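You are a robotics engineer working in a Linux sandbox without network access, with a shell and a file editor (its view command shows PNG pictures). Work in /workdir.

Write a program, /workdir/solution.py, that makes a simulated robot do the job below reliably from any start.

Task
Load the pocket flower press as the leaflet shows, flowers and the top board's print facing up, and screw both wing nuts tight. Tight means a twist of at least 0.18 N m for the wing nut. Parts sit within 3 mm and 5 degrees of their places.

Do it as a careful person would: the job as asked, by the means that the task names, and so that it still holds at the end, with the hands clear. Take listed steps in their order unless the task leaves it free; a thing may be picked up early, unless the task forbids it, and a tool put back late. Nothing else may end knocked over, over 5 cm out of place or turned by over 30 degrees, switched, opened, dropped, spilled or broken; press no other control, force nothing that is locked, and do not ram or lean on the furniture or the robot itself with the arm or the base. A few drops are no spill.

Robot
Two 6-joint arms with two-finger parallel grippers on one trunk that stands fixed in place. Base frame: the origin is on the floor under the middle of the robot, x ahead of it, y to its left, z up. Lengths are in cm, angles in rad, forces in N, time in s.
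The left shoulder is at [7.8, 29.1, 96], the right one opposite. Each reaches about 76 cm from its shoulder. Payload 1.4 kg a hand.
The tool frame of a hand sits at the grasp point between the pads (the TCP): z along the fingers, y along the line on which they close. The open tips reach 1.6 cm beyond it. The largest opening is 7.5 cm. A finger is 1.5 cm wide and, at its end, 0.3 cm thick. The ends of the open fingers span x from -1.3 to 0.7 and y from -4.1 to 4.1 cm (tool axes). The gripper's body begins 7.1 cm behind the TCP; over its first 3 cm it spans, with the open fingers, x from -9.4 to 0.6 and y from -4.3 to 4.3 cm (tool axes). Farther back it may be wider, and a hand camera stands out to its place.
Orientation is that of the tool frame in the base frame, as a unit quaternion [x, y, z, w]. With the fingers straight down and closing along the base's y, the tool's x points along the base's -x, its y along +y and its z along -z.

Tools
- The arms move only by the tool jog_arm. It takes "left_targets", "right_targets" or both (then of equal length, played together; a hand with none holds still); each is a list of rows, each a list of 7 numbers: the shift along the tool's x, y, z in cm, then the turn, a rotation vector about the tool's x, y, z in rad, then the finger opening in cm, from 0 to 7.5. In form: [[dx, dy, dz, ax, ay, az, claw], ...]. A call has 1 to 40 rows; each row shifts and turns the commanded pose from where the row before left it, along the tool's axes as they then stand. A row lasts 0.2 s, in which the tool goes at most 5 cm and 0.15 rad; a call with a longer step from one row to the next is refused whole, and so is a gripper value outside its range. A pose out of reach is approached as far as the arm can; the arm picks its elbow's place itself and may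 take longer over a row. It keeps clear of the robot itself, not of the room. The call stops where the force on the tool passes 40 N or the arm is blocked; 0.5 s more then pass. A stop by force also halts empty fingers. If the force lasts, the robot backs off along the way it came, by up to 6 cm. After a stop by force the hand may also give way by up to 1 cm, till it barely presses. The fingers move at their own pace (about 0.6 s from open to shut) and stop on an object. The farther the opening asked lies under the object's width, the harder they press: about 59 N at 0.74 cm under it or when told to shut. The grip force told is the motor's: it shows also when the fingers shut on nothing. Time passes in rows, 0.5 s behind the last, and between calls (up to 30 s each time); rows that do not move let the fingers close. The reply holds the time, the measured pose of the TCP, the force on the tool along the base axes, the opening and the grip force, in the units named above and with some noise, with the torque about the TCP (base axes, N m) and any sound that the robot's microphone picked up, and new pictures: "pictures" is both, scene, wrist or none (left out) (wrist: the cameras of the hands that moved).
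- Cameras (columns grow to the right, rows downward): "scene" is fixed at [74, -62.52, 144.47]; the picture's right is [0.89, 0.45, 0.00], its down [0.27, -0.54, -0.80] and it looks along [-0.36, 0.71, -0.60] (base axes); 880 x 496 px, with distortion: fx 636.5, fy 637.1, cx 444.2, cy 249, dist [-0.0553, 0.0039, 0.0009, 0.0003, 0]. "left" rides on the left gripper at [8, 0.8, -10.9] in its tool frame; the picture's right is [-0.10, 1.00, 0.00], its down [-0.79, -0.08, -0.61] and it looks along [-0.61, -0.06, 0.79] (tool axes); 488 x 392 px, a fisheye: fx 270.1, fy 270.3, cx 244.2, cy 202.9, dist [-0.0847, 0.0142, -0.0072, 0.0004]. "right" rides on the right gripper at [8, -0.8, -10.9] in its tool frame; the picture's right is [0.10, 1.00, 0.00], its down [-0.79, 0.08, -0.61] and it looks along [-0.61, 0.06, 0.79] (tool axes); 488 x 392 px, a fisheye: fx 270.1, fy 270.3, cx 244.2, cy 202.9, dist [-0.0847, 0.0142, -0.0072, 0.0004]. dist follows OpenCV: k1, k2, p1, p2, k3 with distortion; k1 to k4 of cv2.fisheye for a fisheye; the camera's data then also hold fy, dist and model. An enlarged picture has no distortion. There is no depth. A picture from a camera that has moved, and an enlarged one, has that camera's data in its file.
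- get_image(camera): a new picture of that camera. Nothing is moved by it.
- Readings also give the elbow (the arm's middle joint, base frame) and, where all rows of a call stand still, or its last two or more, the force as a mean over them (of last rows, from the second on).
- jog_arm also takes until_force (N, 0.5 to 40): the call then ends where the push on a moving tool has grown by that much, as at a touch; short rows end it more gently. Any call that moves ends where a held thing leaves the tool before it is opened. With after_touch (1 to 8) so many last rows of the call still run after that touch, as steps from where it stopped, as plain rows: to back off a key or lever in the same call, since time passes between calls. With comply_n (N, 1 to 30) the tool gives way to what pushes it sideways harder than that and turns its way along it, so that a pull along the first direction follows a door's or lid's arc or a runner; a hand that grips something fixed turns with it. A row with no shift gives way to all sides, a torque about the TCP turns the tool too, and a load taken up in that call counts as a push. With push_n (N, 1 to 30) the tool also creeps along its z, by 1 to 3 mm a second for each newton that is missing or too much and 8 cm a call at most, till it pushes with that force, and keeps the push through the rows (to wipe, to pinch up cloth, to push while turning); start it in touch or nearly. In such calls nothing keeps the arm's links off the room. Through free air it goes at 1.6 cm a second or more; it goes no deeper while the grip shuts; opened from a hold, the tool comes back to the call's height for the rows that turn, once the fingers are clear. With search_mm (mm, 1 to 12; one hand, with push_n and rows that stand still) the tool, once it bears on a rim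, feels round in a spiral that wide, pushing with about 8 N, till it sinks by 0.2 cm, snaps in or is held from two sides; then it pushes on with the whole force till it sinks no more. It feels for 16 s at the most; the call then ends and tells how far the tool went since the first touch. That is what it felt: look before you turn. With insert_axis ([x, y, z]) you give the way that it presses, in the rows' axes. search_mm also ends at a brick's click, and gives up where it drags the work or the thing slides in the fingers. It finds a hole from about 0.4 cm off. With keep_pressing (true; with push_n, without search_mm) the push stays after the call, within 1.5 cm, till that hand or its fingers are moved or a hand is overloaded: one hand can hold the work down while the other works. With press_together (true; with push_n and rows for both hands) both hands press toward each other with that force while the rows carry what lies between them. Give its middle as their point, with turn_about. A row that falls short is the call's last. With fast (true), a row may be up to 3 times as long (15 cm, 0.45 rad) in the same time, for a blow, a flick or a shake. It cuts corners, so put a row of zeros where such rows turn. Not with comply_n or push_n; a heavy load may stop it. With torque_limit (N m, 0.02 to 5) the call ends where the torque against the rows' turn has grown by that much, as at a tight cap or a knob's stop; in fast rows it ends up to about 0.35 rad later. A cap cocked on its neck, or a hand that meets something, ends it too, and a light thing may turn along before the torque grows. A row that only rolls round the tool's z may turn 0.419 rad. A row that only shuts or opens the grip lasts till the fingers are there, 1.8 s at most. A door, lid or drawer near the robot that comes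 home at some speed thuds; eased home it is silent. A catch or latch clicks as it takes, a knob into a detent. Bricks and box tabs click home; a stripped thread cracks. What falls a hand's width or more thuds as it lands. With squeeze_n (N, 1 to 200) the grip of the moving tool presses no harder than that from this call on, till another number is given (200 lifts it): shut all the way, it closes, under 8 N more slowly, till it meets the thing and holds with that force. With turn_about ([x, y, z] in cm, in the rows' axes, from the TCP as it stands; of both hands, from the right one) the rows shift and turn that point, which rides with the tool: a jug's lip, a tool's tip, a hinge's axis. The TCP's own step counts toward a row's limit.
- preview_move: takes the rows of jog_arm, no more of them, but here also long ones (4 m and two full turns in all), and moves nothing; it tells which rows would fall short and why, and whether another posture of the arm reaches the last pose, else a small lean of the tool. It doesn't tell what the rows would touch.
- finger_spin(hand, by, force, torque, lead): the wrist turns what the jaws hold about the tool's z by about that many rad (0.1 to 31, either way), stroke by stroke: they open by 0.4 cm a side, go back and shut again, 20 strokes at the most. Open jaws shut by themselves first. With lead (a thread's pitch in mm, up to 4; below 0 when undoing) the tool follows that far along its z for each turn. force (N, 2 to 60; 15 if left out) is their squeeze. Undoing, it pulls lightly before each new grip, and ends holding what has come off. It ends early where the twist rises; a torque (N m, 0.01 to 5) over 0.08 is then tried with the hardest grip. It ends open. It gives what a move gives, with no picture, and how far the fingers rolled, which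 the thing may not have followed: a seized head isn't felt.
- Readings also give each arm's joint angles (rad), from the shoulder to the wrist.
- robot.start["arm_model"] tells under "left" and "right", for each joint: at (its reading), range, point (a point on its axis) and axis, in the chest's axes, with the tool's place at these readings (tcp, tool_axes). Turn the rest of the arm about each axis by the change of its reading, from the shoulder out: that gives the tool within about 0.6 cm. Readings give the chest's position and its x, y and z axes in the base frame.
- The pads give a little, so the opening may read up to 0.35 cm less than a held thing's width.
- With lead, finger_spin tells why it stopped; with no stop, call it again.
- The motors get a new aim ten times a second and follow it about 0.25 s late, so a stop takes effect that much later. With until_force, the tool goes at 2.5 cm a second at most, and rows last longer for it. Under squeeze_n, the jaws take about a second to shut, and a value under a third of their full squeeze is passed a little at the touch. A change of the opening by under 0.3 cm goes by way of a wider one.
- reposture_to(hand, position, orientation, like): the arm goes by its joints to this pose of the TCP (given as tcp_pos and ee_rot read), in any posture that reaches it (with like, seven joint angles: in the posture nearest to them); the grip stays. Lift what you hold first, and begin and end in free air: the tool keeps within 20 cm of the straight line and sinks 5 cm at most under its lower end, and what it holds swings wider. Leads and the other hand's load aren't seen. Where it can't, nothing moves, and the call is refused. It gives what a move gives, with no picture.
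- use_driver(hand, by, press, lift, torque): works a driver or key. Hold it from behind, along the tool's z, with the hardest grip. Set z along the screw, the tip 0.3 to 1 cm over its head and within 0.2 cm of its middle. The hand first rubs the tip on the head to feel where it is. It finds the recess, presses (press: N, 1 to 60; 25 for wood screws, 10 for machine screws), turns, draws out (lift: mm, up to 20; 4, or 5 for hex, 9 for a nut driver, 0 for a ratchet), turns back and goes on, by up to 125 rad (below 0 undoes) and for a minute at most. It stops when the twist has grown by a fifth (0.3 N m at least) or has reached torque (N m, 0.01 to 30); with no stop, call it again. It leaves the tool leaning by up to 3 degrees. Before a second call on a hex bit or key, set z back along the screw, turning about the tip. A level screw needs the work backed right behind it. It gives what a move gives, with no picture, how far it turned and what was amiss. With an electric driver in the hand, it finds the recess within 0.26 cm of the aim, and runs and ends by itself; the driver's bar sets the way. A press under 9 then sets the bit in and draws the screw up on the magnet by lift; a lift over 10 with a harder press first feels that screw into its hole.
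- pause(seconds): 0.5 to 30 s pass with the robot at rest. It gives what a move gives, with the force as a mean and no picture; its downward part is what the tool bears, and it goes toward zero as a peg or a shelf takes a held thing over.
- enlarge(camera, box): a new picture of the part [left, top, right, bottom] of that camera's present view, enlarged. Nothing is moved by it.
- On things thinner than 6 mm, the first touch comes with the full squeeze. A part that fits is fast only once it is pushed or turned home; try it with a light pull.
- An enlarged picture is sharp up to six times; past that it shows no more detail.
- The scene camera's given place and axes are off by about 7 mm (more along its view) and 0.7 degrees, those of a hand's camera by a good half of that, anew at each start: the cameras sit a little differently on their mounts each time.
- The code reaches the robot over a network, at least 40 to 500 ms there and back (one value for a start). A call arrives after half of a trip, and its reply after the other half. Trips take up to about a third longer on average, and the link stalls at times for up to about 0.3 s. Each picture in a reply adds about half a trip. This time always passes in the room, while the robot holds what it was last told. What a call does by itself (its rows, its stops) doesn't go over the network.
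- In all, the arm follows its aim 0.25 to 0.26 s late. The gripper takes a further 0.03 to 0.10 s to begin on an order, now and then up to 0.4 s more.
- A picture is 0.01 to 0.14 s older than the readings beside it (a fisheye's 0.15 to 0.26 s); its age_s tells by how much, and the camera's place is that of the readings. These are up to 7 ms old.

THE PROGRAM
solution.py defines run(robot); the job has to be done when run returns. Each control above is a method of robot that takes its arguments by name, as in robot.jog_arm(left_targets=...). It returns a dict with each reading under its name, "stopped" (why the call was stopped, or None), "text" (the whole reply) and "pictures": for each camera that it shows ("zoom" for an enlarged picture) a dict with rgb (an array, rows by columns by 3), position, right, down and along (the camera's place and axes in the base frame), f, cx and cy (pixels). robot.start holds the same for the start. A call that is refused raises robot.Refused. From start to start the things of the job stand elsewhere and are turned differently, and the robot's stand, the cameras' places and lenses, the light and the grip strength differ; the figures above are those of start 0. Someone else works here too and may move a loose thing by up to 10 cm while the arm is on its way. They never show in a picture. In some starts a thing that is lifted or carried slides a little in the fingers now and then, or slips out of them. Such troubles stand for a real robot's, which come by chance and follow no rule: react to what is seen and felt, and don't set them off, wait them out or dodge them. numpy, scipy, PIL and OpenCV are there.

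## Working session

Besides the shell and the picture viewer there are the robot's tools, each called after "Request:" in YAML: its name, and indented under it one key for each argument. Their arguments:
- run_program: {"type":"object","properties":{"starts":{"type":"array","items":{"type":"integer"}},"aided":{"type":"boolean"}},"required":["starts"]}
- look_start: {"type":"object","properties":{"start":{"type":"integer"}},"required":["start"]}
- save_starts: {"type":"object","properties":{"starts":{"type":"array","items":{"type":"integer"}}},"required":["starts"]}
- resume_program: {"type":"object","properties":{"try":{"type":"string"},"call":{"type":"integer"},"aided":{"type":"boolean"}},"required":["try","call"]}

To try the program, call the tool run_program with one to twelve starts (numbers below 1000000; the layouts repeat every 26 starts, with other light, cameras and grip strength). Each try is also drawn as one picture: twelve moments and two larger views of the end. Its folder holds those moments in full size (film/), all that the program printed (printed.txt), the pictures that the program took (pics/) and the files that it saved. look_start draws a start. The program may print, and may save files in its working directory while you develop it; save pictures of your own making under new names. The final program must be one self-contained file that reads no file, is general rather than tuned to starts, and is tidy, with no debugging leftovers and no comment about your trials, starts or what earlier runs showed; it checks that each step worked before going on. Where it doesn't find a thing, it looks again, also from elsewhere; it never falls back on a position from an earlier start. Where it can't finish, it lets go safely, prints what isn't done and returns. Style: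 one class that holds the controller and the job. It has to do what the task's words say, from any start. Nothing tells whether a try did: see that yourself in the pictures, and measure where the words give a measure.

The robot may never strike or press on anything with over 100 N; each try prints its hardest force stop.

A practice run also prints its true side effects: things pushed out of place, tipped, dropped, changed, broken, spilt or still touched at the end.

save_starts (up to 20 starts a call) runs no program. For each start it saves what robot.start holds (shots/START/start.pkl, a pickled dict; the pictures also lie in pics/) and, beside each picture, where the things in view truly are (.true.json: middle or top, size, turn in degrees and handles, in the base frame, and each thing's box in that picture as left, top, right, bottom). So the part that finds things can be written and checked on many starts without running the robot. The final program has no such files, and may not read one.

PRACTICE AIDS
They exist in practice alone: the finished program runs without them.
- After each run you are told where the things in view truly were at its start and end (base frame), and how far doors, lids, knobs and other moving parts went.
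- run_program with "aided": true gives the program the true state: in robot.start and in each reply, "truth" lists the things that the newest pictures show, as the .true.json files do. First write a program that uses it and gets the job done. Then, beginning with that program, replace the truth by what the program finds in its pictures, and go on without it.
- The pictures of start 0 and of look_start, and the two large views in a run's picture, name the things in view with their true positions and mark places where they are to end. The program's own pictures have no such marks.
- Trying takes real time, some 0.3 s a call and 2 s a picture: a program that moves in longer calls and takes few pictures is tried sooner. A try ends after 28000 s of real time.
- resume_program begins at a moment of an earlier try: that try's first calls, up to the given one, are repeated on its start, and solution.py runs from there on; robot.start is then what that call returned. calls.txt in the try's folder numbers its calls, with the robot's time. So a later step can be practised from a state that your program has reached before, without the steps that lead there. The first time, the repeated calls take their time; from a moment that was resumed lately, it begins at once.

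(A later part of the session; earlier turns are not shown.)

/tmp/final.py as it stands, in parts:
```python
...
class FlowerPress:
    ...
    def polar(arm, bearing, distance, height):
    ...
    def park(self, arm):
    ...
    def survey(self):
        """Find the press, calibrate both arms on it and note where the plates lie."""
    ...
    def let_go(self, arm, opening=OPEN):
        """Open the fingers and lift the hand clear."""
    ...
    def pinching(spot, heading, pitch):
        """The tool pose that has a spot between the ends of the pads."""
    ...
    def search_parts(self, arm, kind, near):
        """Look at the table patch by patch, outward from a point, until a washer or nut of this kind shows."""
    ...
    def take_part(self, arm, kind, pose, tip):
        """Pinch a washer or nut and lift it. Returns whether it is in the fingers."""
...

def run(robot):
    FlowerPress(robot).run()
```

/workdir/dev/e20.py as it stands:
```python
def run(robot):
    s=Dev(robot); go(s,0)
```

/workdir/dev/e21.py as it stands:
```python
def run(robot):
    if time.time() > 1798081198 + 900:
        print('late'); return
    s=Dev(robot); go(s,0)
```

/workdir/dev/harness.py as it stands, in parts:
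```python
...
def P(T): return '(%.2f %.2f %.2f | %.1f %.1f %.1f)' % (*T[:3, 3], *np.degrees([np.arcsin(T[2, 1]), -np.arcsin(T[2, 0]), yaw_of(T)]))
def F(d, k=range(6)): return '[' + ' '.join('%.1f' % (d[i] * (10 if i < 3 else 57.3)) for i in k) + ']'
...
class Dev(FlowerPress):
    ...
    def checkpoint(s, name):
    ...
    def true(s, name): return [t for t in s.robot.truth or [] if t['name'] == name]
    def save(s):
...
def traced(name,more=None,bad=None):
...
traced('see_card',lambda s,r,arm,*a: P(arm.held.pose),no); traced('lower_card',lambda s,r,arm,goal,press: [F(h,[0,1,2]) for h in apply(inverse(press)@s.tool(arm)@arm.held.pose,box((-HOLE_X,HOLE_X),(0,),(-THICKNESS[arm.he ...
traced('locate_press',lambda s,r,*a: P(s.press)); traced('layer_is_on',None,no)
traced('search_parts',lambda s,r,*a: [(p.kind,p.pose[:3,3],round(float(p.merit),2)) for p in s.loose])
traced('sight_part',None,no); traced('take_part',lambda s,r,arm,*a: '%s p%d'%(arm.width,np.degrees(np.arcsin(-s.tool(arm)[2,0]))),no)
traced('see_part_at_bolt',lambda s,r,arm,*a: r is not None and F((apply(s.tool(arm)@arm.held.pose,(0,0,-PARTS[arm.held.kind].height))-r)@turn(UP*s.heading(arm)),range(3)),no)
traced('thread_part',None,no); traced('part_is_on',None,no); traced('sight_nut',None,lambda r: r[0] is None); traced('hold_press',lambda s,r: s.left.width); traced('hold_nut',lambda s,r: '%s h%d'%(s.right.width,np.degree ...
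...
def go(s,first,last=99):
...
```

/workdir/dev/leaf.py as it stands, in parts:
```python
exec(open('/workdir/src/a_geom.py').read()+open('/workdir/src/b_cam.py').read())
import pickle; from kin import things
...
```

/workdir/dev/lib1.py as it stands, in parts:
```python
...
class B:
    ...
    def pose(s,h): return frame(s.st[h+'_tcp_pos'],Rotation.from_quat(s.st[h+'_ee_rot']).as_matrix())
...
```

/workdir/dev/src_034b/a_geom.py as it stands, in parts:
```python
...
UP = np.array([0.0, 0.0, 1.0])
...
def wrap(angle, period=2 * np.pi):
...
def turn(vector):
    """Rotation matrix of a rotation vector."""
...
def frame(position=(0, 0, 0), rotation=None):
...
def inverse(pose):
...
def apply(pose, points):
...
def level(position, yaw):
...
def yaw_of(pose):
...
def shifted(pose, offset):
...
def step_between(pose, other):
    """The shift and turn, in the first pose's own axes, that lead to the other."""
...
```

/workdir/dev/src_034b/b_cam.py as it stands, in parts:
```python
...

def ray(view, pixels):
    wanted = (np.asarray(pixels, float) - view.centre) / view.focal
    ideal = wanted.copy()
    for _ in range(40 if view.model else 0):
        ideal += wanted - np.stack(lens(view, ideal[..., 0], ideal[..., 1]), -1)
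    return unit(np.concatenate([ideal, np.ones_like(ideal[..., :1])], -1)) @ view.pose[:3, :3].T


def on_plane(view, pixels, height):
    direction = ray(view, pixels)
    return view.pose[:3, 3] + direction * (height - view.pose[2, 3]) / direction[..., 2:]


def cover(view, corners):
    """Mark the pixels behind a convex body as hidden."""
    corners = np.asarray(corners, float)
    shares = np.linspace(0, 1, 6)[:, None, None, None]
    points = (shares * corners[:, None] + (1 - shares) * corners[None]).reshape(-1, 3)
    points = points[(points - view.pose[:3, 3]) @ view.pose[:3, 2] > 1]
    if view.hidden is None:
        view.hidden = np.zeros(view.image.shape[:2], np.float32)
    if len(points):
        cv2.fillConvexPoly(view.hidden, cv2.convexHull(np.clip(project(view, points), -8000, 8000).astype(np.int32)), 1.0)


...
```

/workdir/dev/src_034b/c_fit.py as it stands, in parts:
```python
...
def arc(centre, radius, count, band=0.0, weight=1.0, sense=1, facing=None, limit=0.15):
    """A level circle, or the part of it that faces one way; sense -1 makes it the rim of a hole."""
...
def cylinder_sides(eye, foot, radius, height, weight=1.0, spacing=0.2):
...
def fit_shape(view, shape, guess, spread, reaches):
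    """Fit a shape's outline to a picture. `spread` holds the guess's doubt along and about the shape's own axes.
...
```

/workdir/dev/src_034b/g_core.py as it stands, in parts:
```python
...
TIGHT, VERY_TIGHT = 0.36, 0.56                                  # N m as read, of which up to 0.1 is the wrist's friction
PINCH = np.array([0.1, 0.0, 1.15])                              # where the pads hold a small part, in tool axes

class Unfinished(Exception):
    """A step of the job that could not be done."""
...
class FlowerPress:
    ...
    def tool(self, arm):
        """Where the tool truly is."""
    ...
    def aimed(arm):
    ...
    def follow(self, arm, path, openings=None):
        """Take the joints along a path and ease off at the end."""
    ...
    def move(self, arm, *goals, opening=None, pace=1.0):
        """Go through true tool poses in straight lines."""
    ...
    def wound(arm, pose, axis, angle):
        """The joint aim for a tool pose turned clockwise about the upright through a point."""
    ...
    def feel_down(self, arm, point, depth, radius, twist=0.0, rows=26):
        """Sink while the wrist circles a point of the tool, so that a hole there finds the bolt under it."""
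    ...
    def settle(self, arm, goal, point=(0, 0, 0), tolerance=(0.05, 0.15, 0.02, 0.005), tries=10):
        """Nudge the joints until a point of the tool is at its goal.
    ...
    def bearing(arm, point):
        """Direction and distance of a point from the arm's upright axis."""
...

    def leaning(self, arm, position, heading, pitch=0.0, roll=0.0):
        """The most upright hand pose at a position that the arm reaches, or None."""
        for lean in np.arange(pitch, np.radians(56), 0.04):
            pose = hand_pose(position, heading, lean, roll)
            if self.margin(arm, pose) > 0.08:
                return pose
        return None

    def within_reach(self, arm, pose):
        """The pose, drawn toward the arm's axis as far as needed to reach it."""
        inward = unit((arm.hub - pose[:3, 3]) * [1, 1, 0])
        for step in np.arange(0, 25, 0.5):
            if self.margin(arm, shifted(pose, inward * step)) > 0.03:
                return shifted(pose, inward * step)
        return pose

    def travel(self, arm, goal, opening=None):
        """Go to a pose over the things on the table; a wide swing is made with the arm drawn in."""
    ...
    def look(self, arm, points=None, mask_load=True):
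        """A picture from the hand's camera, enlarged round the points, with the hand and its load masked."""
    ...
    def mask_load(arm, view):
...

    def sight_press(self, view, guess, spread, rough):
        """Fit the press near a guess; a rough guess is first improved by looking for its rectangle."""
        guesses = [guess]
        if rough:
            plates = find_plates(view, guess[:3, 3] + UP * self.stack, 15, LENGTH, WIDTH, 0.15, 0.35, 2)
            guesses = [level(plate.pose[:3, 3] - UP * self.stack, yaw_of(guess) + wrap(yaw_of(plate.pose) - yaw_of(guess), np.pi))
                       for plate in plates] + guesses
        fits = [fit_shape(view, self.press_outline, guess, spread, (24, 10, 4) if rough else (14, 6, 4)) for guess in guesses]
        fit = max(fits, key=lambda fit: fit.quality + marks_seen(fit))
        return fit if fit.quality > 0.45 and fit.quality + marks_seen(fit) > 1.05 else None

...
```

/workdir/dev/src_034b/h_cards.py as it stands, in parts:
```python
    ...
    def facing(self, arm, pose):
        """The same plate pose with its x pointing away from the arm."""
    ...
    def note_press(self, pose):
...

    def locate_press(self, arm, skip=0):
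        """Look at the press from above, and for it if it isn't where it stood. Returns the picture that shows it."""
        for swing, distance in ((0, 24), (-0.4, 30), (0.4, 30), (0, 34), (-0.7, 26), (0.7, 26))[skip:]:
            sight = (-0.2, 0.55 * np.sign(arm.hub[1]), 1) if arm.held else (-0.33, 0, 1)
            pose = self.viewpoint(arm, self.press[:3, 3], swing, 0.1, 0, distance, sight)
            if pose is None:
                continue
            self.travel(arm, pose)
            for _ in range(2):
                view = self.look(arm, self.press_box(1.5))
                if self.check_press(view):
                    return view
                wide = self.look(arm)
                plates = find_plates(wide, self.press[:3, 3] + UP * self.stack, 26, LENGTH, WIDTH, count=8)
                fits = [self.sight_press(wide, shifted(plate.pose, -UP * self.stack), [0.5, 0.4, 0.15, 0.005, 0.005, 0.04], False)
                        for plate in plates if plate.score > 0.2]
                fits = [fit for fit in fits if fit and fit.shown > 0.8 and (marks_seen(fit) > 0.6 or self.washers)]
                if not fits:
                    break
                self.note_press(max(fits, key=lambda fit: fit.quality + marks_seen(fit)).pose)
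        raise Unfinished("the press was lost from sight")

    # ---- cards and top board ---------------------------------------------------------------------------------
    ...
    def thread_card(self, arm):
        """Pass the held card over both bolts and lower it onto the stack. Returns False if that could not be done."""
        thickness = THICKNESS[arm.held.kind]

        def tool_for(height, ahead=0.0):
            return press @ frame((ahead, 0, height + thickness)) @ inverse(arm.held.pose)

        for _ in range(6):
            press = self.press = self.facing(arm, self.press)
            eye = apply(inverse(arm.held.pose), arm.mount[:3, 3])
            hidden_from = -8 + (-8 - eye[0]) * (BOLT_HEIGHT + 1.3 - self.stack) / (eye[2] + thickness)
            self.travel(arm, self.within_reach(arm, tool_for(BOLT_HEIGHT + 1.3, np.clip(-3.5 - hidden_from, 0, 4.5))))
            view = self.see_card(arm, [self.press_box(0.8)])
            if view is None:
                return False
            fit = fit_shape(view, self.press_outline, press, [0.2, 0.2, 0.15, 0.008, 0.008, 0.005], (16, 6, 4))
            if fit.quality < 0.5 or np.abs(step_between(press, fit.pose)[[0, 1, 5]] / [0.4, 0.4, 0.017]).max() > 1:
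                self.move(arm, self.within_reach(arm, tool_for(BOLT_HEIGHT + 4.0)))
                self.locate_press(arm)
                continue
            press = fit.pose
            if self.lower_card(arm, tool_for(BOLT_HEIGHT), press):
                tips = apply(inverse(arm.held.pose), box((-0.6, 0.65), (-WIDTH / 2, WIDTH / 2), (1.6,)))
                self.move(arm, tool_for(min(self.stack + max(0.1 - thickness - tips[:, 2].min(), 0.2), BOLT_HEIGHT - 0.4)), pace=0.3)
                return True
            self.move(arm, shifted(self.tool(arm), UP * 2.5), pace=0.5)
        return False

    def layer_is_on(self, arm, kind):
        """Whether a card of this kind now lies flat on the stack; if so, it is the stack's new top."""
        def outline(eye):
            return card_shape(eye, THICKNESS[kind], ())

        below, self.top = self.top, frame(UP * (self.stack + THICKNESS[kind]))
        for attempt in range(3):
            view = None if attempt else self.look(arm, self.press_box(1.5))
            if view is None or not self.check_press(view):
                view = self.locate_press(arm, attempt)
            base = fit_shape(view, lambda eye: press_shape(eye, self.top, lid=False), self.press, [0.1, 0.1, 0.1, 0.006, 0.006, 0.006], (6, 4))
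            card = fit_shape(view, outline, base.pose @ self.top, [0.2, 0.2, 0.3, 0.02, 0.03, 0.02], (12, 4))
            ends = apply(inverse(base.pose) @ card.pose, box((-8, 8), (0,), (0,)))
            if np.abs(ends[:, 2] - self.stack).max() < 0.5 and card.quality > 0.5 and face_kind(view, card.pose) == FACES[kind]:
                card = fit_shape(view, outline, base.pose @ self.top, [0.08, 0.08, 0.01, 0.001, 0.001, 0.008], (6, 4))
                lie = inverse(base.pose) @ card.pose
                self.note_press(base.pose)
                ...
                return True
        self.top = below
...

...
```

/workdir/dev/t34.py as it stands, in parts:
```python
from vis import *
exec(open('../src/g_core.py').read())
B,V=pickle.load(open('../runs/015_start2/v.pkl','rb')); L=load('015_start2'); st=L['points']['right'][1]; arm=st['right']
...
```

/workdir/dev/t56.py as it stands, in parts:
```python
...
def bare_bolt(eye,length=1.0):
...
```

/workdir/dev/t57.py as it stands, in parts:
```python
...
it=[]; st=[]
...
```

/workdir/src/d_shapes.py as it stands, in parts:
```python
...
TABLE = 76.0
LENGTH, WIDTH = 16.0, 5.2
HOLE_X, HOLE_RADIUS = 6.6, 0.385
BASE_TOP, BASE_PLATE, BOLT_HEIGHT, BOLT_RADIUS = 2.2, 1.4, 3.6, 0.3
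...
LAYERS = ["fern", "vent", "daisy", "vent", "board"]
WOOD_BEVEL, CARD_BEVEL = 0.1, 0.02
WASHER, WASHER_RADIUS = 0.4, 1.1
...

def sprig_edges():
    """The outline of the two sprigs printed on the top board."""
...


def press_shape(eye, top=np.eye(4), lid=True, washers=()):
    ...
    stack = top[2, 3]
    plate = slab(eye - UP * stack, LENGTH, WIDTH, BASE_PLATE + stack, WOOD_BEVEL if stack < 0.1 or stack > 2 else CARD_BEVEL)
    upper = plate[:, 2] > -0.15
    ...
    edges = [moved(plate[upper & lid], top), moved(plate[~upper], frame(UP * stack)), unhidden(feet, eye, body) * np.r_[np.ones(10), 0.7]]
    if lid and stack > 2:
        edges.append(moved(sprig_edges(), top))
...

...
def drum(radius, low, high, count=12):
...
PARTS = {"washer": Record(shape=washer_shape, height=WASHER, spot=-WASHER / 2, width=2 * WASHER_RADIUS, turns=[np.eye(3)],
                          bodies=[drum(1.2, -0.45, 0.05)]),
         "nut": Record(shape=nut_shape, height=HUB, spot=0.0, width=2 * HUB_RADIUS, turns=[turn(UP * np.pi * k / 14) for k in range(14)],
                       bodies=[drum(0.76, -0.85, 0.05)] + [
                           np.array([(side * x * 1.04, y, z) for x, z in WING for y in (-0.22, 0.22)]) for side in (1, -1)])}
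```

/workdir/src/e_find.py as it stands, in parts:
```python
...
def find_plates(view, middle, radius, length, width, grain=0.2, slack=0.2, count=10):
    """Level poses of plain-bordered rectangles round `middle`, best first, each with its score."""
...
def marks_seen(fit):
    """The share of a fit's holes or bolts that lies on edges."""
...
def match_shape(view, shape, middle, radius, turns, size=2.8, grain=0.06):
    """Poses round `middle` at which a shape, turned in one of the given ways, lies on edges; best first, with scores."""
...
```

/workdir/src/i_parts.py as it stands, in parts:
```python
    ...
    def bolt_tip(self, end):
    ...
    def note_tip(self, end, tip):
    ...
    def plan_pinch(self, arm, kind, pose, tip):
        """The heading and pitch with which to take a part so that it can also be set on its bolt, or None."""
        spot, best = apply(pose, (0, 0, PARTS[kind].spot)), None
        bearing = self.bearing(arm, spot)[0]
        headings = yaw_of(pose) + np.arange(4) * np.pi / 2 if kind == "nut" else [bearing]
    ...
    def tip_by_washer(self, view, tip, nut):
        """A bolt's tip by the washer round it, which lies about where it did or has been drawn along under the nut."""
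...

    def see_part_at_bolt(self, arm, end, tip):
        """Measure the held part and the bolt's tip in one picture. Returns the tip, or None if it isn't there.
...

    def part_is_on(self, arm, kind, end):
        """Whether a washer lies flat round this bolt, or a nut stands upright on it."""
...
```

```bash
cd /workdir; python - <<'EOF'
def sub(p,*pairs):
    s=open(p).read()
    for a,b in zip(pairs[::2],pairs[1::2]):
        assert s.count(a)==1,(p,a,s.count(a))
        s=s.replace(a,b)
    open(p,'w').write(s)
sub('src/g_core.py','''    def sight_press(self, view, guess, spread, rough):
        """Fit the press near a guess; a rough guess is first improved by looking for its rectangle."""
        guesses = [guess]
        if rough:
            plates = find_plates(view, guess[:3, 3] + UP * self.stack, 15, LENGTH, WIDTH, 0.15, 0.35, 2)
            guesses = [level(plate.pose[:3, 3] - UP * self.stack, yaw_of(guess) + wrap(yaw_of(plate.pose) - yaw_of(guess), np.pi))
                       for plate in plates] + guesses
''','''    def press_guesses(self, view, near, radius, **options):
        """Rough poses of the press round a pose: by the top board's print once that is on, else by its rectangle."""
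        middle = near[:3, 3] + UP * self.stack
        if self.stack > BOARD_ON:
            turns = [turn(UP * yaw) for yaw in np.arange(0, np.pi, 0.04)]
            found = [match for match in match_shape(view, lambda eye: sprig_edges(), middle, radius, turns, 5.0, 0.1) if match.score > 0.5]
        else:
            found = [plate for plate in find_plates(view, middle, radius + LENGTH / 2, LENGTH, WIDTH, **options) if plate.score > 0.2]
        return [level(each.pose[:3, 3] - UP * self.stack, yaw_of(near) + wrap(yaw_of(each.pose) - yaw_of(near), np.pi)) for each in found]

    def sight_press(self, view, guess, spread, rough):
        """Fit the press near a guess, which may be rough. Returns None if it doesn't show there."""
        guesses = [guess] + (self.press_guesses(view, guess, 7, grain=0.15, slack=0.35, count=2) if rough else [])
''')
sub('src/d_shapes.py','''WOOD_BEVEL, CARD_BEVEL =''','''BOARD_ON = 2.0                                                  # a stack higher than this has the top board on it
WOOD_BEVEL, CARD_BEVEL =''','stack < 0.1 or stack > 2 else','stack < 0.1 or stack > BOARD_ON else','if lid and stack > 2:','if lid and stack > BOARD_ON:',
'''def sprig_edges():''','''def bare_bolt(eye):
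    """The end of a bolt, with the origin at its tip."""
    return np.vstack([cylinder_sides(eye, -UP, BOLT_RADIUS, 0.85, 1.0, 0.07), arc(np.zeros(3), 0.19, 20)])


def sprig_edges():''')
sub('src/h_cards.py','''    def locate_press(self, arm, skip=0):
        """Look at the press from above, and for it if it isn't where it stood. Returns the picture that shows it."""
''','''    def find_press(self, arm, skip=0):
        """Look at the press from above, and for it if it isn't where it stood. Returns the picture that shows it, or None."""
''','''                plates = find_plates(wide, self.press[:3, 3] + UP * self.stack, 26, LENGTH, WIDTH, count=8)
                fits = [self.sight_press(wide, shifted(plate.pose, -UP * self.stack), [0.5, 0.4, 0.15, 0.005, 0.005, 0.04], False)
                        for plate in plates if plate.score > 0.2]
                fits = [fit for fit in fits if fit and fit.shown > 0.8 and (marks_seen(fit) > 0.6 or self.washers)]
''','''                fits = [self.sight_press(wide, guess, [0.5, 0.4, 0.15, 0.005, 0.005, 0.04], False)
                        for guess in self.press_guesses(wide, self.press, 18, count=8)]
                fits = [fit for fit in fits if fit and fit.shown > 0.8 and marks_seen(fit) > 0.6]
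''','''        raise Unfinished("the press was lost from sight")
''','''        return None

    def locate_press(self, arm):
        if self.find_press(arm) is None:
            raise Unfinished("the press was lost from sight")
''','''                view = self.locate_press(arm, attempt)
''','''                view = self.find_press(arm, attempt)
            if view is None:
                break
''','''        for _ in range(6):
            press = self.press = self.facing(arm, self.press)
''','''        def look_again():
            self.move(arm, self.within_reach(arm, tool_for(BOLT_HEIGHT + 4.0)))
            self.locate_press(arm)

        for attempt in range(7):
            press = self.press = self.facing(arm, self.press)
''','''[0.2, 0.2, 0.15, 0.008, 0.008, 0.005], (16, 6, 4))
            if fit.quality < 0.5 or np.abs(step_between(press, fit.pose)[[0, 1, 5]] / [0.4, 0.4, 0.017]).max() > 1:
                self.move(arm, self.within_reach(arm, tool_for(BOLT_HEIGHT + 4.0)))
                self.locate_press(arm)
                continue
            press = fit.pose
''','''[0.3, 0.2, 0.04, 0.004, 0.004, 0.005], (24, 6, 4))
            if fit.quality < 0.5 or np.abs(step_between(press, fit.pose)[[0, 1, 5]] / [0.5, 0.4, 0.017]).max() > 1:
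                look_again()
                continue
            press = fit.pose
            self.note_press(press)
''','''            self.move(arm, shifted(self.tool(arm), UP * 2.5), pace=0.5)
        return False
''','''            self.move(arm, shifted(self.tool(arm), UP * 2.5), pace=0.5)
            if attempt % 2:
                look_again()
        return False
''')
s=open('src/i_parts.py').read()
a=s.index('    def see_part_at_bolt'); b=s.index('    def part_is_on')
s=s[:a]+'''    def bare_tip(self, view, end, tip):
        """The tip of a bare bolt near `tip`, or None. Its distance shows poorly, so it is taken to keep its height."""
        guess = shifted(self.press, tip - self.bolt_tip(end))
        fit = fit_shape(view, self.press_outline, guess, [0.3, 0.3, 0.2, 0.01, 0.01, 0.01], (30, 10, 4))
        if fit.quality < 0.5:
            return None
        eye, seen = view.pose[:3, 3], apply(fit.pose, (end * HOLE_X, 0, BOLT_HEIGHT))
        seen = eye + (seen - eye) * (tip - eye)[2] / (seen - eye)[2]
        bolt = fit_shape(view, bare_bolt, frame(seen), [0.3, 0.3, 0.01, 0.01, 0.01, 0.001], (40, 10, 4))
        return bolt.pose[:3, 3] if bolt.quality > 0.78 and bolt.shown > 0.95 else seen

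    def see_part(self, arm, tip):
        """Measure how the part lies in the fingers. Returns the picture, which takes in the bolt, with the part masked."""
        held = arm.held
        guess = self.tool(arm) @ held.pose
        view = self.look(arm, np.vstack([apply(guess, drum(2.0, -1.0, 1.2)), tip + drum(1.8 if held.kind == "nut" else 3.0, -1.2, 0)]), mask_load=False)
        for spread, reaches in (([0.15] * 3 + [0.04] * 3, (16, 6, 4)), ([0.4] * 3 + [0.2] * 3, (50, 16, 4))):
            fit = fit_shape(view, PARTS[held.kind].shape, guess, spread, reaches)
            if fit.quality > 0.6:
                held.pose = inverse(view.tool) @ fit.pose
                break
        self.mask_load(arm, view)
        return view

    def thread_part(self, arm, end):
        """Set the held part on a bolt. Returns whether a washer is well over it, or a nut has taken the thread."""
        held, tip = arm.held, self.bolt_tip(end)
        is_nut, mouth = held.kind == "nut", (0, 0, -PARTS[held.kind].height)
        heading, hover = self.bearing(arm, tip)[0], 1.4 if is_nut else 1.8

        def tool_for(height):
            yaw = heading + yaw_of(self.tool(arm) @ held.pose) - self.heading(arm)
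            return level(tip + UP * (height - mouth[2]), yaw) @ inverse(held.pose)

        def gap():
            return apply(self.tool(arm) @ held.pose, mouth) - tip

        self.travel(arm, tool_for(hover))
        for attempt, aside in enumerate(PROBES * 2):
            view = self.see_part(arm, tip)
            seen = self.tip_by_washer(view, tip, view.tool @ held.pose) if is_nut else self.bare_tip(view, end, tip)
            if seen is None:
                self.move(arm, shifted(self.tool(arm), UP * 3))
                self.locate_press(arm)
                tip = self.bolt_tip(end)
                heading = self.bearing(arm, tip)[0] + 0.3 * (attempt % 3 - 1)
                self.travel(arm, tool_for(hover))
                continue
            tip, point = seen, apply(held.pose, mouth)
            self.note_tip(end, tip)
            lifted = tip[2] - self.bolt_tip(end)[2]
            if is_nut and gap()[2] < 0 and np.linalg.norm(gap()) < 0.3:
                self.move(arm, shifted(self.tool(arm), -UP * lifted), pace=0.5)
                return True
            aside = turn(UP * heading) @ [*aside, 0]
            self.move(arm, shifted(tool_for(0.45), aside), pace=0.5)
            self.settle(arm, shifted(tool_for(0.3), aside), point, (0.05, 0.12, 0.02, 0.03), 7)
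            self.feel_down(arm, point, gap()[2] + (0.6 if is_nut else 0.75), 0.1 + 0.04 * (attempt % 3), rows=20)
            if is_nut:
                pressed = self.aimed(arm)
                self.follow(arm, [self.wound(arm, pressed, apply(pressed, point), angle) for angle in np.arange(1, 8) * 0.07])
            else:
                self.see_part(arm, tip)
                if gap()[2] + min(lifted, 0.0) < -0.34 and np.linalg.norm(gap()[:2]) < 0.8:
                    return True
                tip = tip + UP * (np.clip(gap()[2] + lifted, -0.2, 0.25) - lifted)
            self.move(arm, shifted(self.tool(arm), UP * (1.0 if is_nut else hover)), pace=0.5)
        return False

'''+s[b:]
open('src/i_parts.py','w').write(s)
sub('src/i_parts.py','''        spot, best = apply(pose, (0, 0, PARTS[kind].spot)), None
''','''        spot, best = np.maximum(apply(pose, (0, 0, PARTS[kind].spot)), (-np.inf, -np.inf, TABLE + 0.55)), None
''')
sub('src/g_core.py','''PINCH = np.array''','''PROBES = [(0, 0), (0, 0), (-0.15, 0), (0, 0.12), (0.15, 0), (0, -0.12), (-0.3, 0)]    # aims round a bolt, try by try
PINCH = np.array''')
sub('dev/e20.py',"""traced('see_part_at_bolt',lambda s,r,arm,*a: r is not None and F((apply(s.tool(arm)@arm.held.pose,(0,0,-PARTS[arm.held.kind].height))-r)@turn(UP*s.heading(arm)),range(3)),no)""",
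"""gapf=lambda s,r,*a: r is not None and F((apply(s.tool(s.right)@s.right.held.pose,(0,0,-PARTS[s.right.held.kind].height))-r)@turn(UP*s.heading(s.right)),range(3))
traced('see_part',lambda s,r,arm,tip: gapf(s,tip)); traced('bare_tip',gapf,no); traced('tip_by_washer',gapf,no)""",
"traced('locate_press',lambda s,r,*a: P(s.press));","traced('find_press',lambda s,r,*a: P(s.press),no);")
EOF
grep -n "locate_press(arm, \|see_part_at_bolt" src/*.py; cd dev; python t57.py 034_start59 | tail -9; cd ..; cat runs/034_start77/log.txt | sed -n 50,75p | cut -c1-180
```

```text
59 420 w2 old n4 q0.48 m0.59 [-0.92 -0.08] new True n1 q0.60 m0.75 [-1.04 -0.11] 0.2s
59 424 w2 old n4 q0.55 m0.57 [-0.58 -1.75] new True n3 q0.59 m0.72 [-0.77 -1.76] 1.0s
59 427 w2 old n4 q0.29 m0.56 [-0.94 -2.85] new True n3 q0.62 m0.78 [-1.01 -0.08] 1.0s
59 430 w2 old n4 q0.38 m0.41 [ 5.19 -0.22] new True n3 q0.60 m0.75 [-0.81 -0.18] 1.0s
59 433 w2 old n4 q0.42 m0.35 [-3.28 -0.28] new True n3 q0.61 m0.76 [-0.91 -0.3 ] 1.0s
59 436 w2 old n4 q0.41 m0.46 [-3.21 -0.22] new True n3 q0.60 m0.73 [-0.91 -0.34] 1.0s
59 439 w2 old n4 q0.39 m0.38 [ 5.59 -0.19] new True n3 q0.59 m0.70 [-0.92 -0.09] 0.9s
59 442 w2 old n4 q0.45 m0.50 [-3.28 -0.26] new True n3 q0.65 m0.77 [-0.97 -0.22] 1.0s
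59 444 w2 old n4 q0.43 m0.42 [-3.28 -0.29] new True n3 q0.64 m0.73 [-0.97 -0.23] 1.0s
138 see_card<137 left -> rec q 0.72 (-2.56 0.00 1.09 | 0.1 -15.1 179.6)
144 see_card<143 left -> rec q 0.76 (-2.57 0.00 1.14 | -0.2 -16.2 179.7)
144 lower_card<138 left -> False q 0.76 ['[0.4 0.9 0.1]', '[0.4 1.0 -1.5]']
147 see_card<146 left -> rec q 0.71 (-2.56 -0.01 1.13 | 0.3 -16.3 179.8)
155 see_card<154 left -> rec q 0.67 (-2.57 0.00 1.15 | -0.2 -16.1 179.6)
155 lower_card<147 left -> True q 0.67 ['[-1.1 0.1 -14.9]', '[-1.1 0.5 -14.3]']
156 thread_card<126 left -> True q 0.71 0.83 0.67 
159 layer_is_on<158 left board -> True q 0.79 0.75 0.71 
159 CP s6 t315 wall586
159 CP s7 t315 wall586
162 locate_press<160 right -> rec q 0.73 (46.10 6.86 78.20 | 0.0 -0.0 -44.8)
164 search_parts<162 right washer -> None q [('washer', array([ 54.62, -17.  ,  77.93]), 1.8), ('washer', array([ 49.45, -14.78,  77.97]), 1.79), ('nut', array([ 56.61, -12.84,  76
166 sight_part<165 right washer -> (55.07 -16.68 78.08 | -0.3 0.2 1.0) q 0.86 
169 sight_part<168 right washer -> (54.99 -16.67 77.99 | -0.4 0.5 0.7) q 0.89 
171 take_part<164 right washer -> True q 0.86 0.89 2.08 p30
173 see_part_at_bolt<172 right 1 -> [50.8   2.31 81.8 ] q 0.84 0.85 [-2.3 -1.4 13.1]
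183 see_part_at_bolt<182 right 1 -> [50.97  2.28 81.8 ] q 0.80 0.77 [0.8 0.3 -7.1]
183 thread_part<171 right 1 -> True q 0.85 0.80 0.77 
187 locate_press<185 right -> rec q 0.67 (46.18 6.72 78.20 | 0.0 -0.0 -45.3)
188 part_is_on<187 right washer 1 -> True q 0.82 
188 CP s8 t370 wall667
191 locate_press<189 right -> rec q 0.73 (46.20 6.71 78.20 | 0.0 -0.0 -45.3)
193 sight_part<192 right washer -> (49.70 -14.43 78.01 | -0.4 0.5 -2.1) q 0.92 
198 sight_part<197 right washer -> (49.71 -14.48 77.99 | -0.4 0.6 -1.9) q 0.89 
200 take_part<191 right washer -> True q 0.92 0.89 2.08 p30
202 see_part_at_bolt<201 right -1 -> [41.69 11.74 81.8 ] q 0.81 0.89 [-3.1 -1.4 14.0]Traceback (most recent call last):
  File "<stdin>", line 162, in <module>
  File "<stdin>", line 4, in sub
AssertionError: ('dev/e20.py', "traced('see_part_at_bolt',lambda s,r,arm,*a: r is not None and F((apply(s.tool(arm)@arm.held.pose,(0,0,-PARTS[arm.held.kind].height))-r)@turn(UP*s.heading(arm)),range(3)),no)", 0)
```

```bash
cd /workdir; python - <<'EOF'
s=open('dev/e20.py').read().split('\n')
i=[k for k,l in enumerate(s) if l.startswith("traced('see_part_at_bolt'")][0]
s[i]="""gapf=lambda s,r,*a: r is not None and F((apply(s.tool(s.right)@s.right.held.pose,(0,0,-PARTS[s.right.held.kind].height))-r)@turn(UP*s.heading(s.right)),range(3))
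traced('see_part',lambda s,r,arm,tip: gapf(s,tip)); traced('bare_tip',gapf,no); traced('tip_by_washer',gapf,no)"""
s='\n'.join(s).replace("traced('locate_press',lambda s,r,*a: P(s.press));","traced('find_press',lambda s,r,*a: P(s.press),no);")
s=s[:s.index('def run(robot)')]
open('dev/trace.py','w').write(s)
open('dev/e21.py','w').write('''
def where(s,name): return ['%s t%s y%s'%(np.round(t['centre'],1),t.get('tilt'),t.get('yaw')) for t in s.true(name)]
def drops(s,k):
    """let parts go in the air to see how they land and whether they are found again"""
    s.survey(); arm=s.right; s.park(s.left); s.locate_press(arm); names={'washer':'thick washer','nut':'wing nut'}
    for j,kind in enumerate(('washer','nut','washer','nut')):
        try:
            s.checkpoint('d%d'%j); s.loose=[]; s.search_parts(arm,kind,s.polar(arm,0.33,49,TABLE))
            part=max((p for p in s.loose if p.kind==kind),key=lambda p:p.pose[2,3])
            if not s.take_part(arm,kind,part.pose,s.bolt_tip(1)): continue
            if j>1:
                here=s.tool(arm); goal=s.pinching(s.bolt_tip(1)+UP*4,s.bearing(arm,s.bolt_tip(1))[0],.4)
                s.travel(arm,frame(here[:3,3]+(goal-here)[:3,3]*(.15+.1*(k%5)),here[:3,:3]))
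            at=s.tool(arm)@arm.held.pose; s.let_go(arm,arm.held.width+1.9); s.loose=[]
            s.look(arm); print('drop',kind,P(at),where(s,names[kind]))
            s.checkpoint('f%d'%j)
            try: s.search_parts(arm,kind,at[:3,3])
            except Unfinished: print('  not found'); continue
            print('  found',[(p.kind,np.round(p.pose[:3,3],1).tolist()) for p in s.loose])
            part=min((p for p in s.loose if p.kind==kind),key=lambda p:p.pose[2,3])
            if kind=='washer':
                ok=s.take_part(arm,kind,part.pose,s.bolt_tip(1)); print('  retaken',ok)
                if ok: print('  threaded',s.thread_part(arm,1 if j else -1)); s.let_go(arm,4.1)
        except (Unfinished,Slipped) as e: print('  ended',repr(e))
def run(robot):
    s=Dev(robot); k=int(os.getcwd().split('start')[-1])
    if k<1000: return go(s,0)
    try: drops(s,k)
    except Exception: print(traceback.format_exc()[-700:])
    s.save()
''')
EOF
cat > dev/build.sh <<'EOF'
#!/bin/sh
cd /workdir; cat src/[a-y]_*.py dev/harness.py dev/trace.py dev/$1.py > solution.py; python -m py_compile solution.py
EOF
sh dev/build.sh e21; grep -n "PROBES\|TABLE + 0.55" src/*.py; cat > dev/names.py <<'EOF'
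# crude undefined-name check
import ast,builtins,sys
t=ast.parse(open(sys.argv[1]).read()); defined=set(dir(builtins))
for n in ast.walk(t):
    if isinstance(n,(ast.FunctionDef,ast.ClassDef)): defined.add(n.name)
    elif isinstance(n,ast.Name) and isinstance(n.ctx,ast.Store): defined.add(n.id)
    elif isinstance(n,ast.arg): defined.add(n.arg)
    elif isinstance(n,ast.alias): defined.add((n.asname or n.name).split('.')[0])
    elif isinstance(n,ast.ExceptHandler) and n.name: defined.add(n.name)
used={n.id for n in ast.walk(t) if isinstance(n,ast.Name) and isinstance(n.ctx,ast.Load)}
print('undefined',used-defined)
fns={n.name for n in ast.walk(t) if isinstance(n,ast.FunctionDef)}; attrs={n.attr for n in ast.walk(t) if isinstance(n,ast.Attribute)}
print('unused functions',fns-used-attrs)
print('unused names',{n.id for n in ast.walk(t) if isinstance(n,ast.Name) and isinstance(n.ctx,ast.Store)}-used)
sa={n.attr for n in ast.walk(t) if isinstance(n,ast.Attribute) and isinstance(n.value,ast.Name) and n.value.id=='self' and isinstance(n.ctx,ast.Load)}
st={n.attr for n in ast.walk(t) if isinstance(n,ast.Attribute) and isinstance(n.ctx,ast.Store)}
print('unknown self attrs',sa-st-fns)
EOF
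cat src/*.py > /tmp/final.py; python dev/names.py /tmp/final.py; cd dev; python mock.py 7 15 18 20 21 22 24 2>&1 | tail -8; cd ..; python - <<'EOF'
print([(k,k%26) for k in (85,93,96,98,99,100,102,111,1001,1003,1010,1014)])
EOF
```

```text
src/g_core.py:11:PROBES = [(0, 0), (0, 0), (-0.15, 0), (0, 0.12), (0.15, 0), (0, -0.12), (-0.3, 0)]    # aims round a bolt, try by try
src/i_parts.py:61:        spot, best = np.maximum(apply(pose, (0, 0, PARTS[kind].spot)), (-np.inf, -np.inf, TABLE + 0.55)), None
src/i_parts.py:149:        for attempt, aside in enumerate(PROBES * 2):
undefined set()
unused functions {'__init__', 'leaning', 'on_plane'}
unused names {'_'}
unknown self attrs set()
7 [ 30.  -3. 102.] t246 n71 m0.11 | [ 30.  -3. 102.] hold p34 in-89 tips1 [ 30. -82.  27.] t246 n70 m0.11 | 
15 [ 39.   7. 106.] t246 n70 m0.19 | [ 39.   7. 106.] hold p45 in-32 tips0 [ 30. -82.  27.] t252 n70 m0.05 | 
18 [ 21.  -2. 107.] t245 n70 m0.12 | [ 21.  -2. 107.] hold p34 in-10 tips1 [ 30. -88.  20.] t251 n70 m0.10 | 
20 [ 21.  -3. 106.] t246 n71 m0.25 | [ 21.  -3. 106.] hold p34 in-107 tips1 [ 30. -87.  22.] t246 n70 m0.25 | 
21 [ 21.   1. 110.] t245 n71 m0.25 | [ 21.   1. 110.] hold p34 in-72 tips1 [ 30. -87.  22.] t243 n70 m0.25 | 
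22 [ 21.  11. 113.] t246 n70 m0.11 | [ 21.  11. 113.] hold p34 in-41 tips1 [ 30. -90.  19.] t250 n70 m0.11 | 
24 [ 21.   3. 111.] t246 n70 m0.19 | [ 21.   3. 111.] hold p34 in-25 tips0 [ 30. -90.  19.] t252 n70 m0.19 | 
[(85, 7), (93, 15), (96, 18), (98, 20), (99, 21), (100, 22), (102, 24), (111, 7), (1001, 13), (1003, 15), (1010, 22), (1014, 0)]Traceback (most recent call last):
  File "<stdin>", line 2, in <module>
IndexError: list index out of range
cat: dev/trace.py: No such file or directory
```

```bash
cd /workdir; grep -n "see_part_at_bolt" dev/harness.py dev/e20.py | cut -c1-100; cat dev/e20.py; python - <<'EOF'
s=open('dev/harness.py').read().split('\n')
i=[k for k,l in enumerate(s) if l.startswith("traced('see_part_at_bolt'")][0]
s[i]="""gapf=lambda s,r,*a: r is not None and F((apply(s.tool(s.right)@s.right.held.pose,(0,0,-PARTS[s.right.held.kind].height))-r)@turn(UP*s.heading(s.right)),range(3))
traced('see_part',lambda s,r,arm,tip: gapf(s,tip)); traced('bare_tip',gapf,no); traced('tip_by_washer',gapf,no)"""
s='\n'.join(s).replace("traced('locate_press',lambda s,r,*a: P(s.press));","traced('find_press',lambda s,r,*a: P(s.press),no);")
open('dev/harness.py','w').write(s)
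open('dev/e21.py','w').write('''
def where(s,name): return ['%s t%s y%s'%(np.round(t['centre'],1),t.get('tilt'),t.get('yaw')) for t in s.true(name)]
def drops(s,k):
    """let parts go in the air to see how they land and whether they are found again"""
    s.survey(); arm=s.right; s.park(s.left); s.locate_press(arm); names={'washer':'thick washer','nut':'wing nut'}
    for j,kind in enumerate(('washer','nut','washer','nut')):
        try:
            s.checkpoint('d%d'%j); s.loose=[]; s.search_parts(arm,kind,s.polar(arm,0.33,49,TABLE))
            part=max((p for p in s.loose if p.kind==kind),key=lambda p:p.pose[2,3])
            if not s.take_part(arm,kind,part.pose,s.bolt_tip(1)): continue
            if j>1:
                here=s.tool(arm); goal=s.pinching(s.bolt_tip(1)+UP*4,s.bearing(arm,s.bolt_tip(1))[0],.4)
                s.travel(arm,frame(here[:3,3]+(goal-here)[:3,3]*(.15+.1*(k%5)),here[:3,:3]))
            at=s.tool(arm)@arm.held.pose; s.let_go(arm,arm.held.width+1.9); s.loose=[]
            s.look(arm); print('drop',kind,P(at),where(s,names[kind]))
            s.checkpoint('f%d'%j)
            try: s.search_parts(arm,kind,at[:3,3])
            except Unfinished: print('  not found'); continue
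            print('  found',[(p.kind,np.round(p.pose[:3,3],1).tolist()) for p in s.loose])
            part=min((p for p in s.loose if p.kind==kind),key=lambda p:p.pose[2,3])
            if kind=='washer':
                ok=s.take_part(arm,kind,part.pose,s.bolt_tip(1)); print('  retaken',ok)
                if ok: print('  threaded',s.thread_part(arm,1 if j else -1)); s.let_go(arm,4.1)
        except (Unfinished,Slipped) as e: print('  ended',repr(e))
def run(robot):
    s=Dev(robot); k=int(os.getcwd().split('start')[-1])
    if k<1000: return go(s,0)
    try: drops(s,k)
    except Exception: print(traceback.format_exc()[-700:])
    s.save()
''')
for p,a,b in (('src/g_core.py','    def leaning(','    def within_reach('),('src/b_cam.py','def on_plane(','def cover(')):
    s=open(p).read(); open(p,'w').write(s[:s.index(a)]+s[s.index(b):])
EOF
cat > dev/build.sh <<'EOF'
#!/bin/sh
cd /workdir; cat src/[a-y]_*.py dev/harness.py dev/$1.py > solution.py; python -m py_compile solution.py
EOF
sh dev/build.sh e21; cat src/*.py > /tmp/final.py; python dev/names.py /tmp/final.py; python dev/names.py solution.py
```

```text
dev/harness.py:77:traced('see_part_at_bolt',lambda s,r,arm,*a: r is not None and F((apply(s.tool(arm
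def run(robot):
    s=Dev(robot); go(s,0)
undefined set()
unused functions {'ray', '__init__'}
unused names {'_'}
unknown self attrs set()
undefined set()
unused functions {'__getattr__', 'ray', 'tru'}
unused names {'D', '_'}
unknown self attrs set()
```

```bash
cd /workdir; python - <<'EOF'
p='src/b_cam.py'; s=open(p).read(); a,b=s.index('def ray('),s.index('def cover(')
open('dev/vis.py','a').write('\n'+s[a:b]+'''def on_plane(view, pixels, height):
    direction = ray(view, pixels)
    return view.pose[:3, 3] + direction * (height - view.pose[2, 3]) / direction[..., 2:]
''')
open(p,'w').write(s[:a]+s[b:])
EOF
sh dev/build.sh e21; python dev/names.py solution.py; cp -r src dev/src_035
```

```text
undefined set()
unused functions {'__getattr__', 'tru'}
unused names {'_', 'D'}
unknown self attrs set()
```

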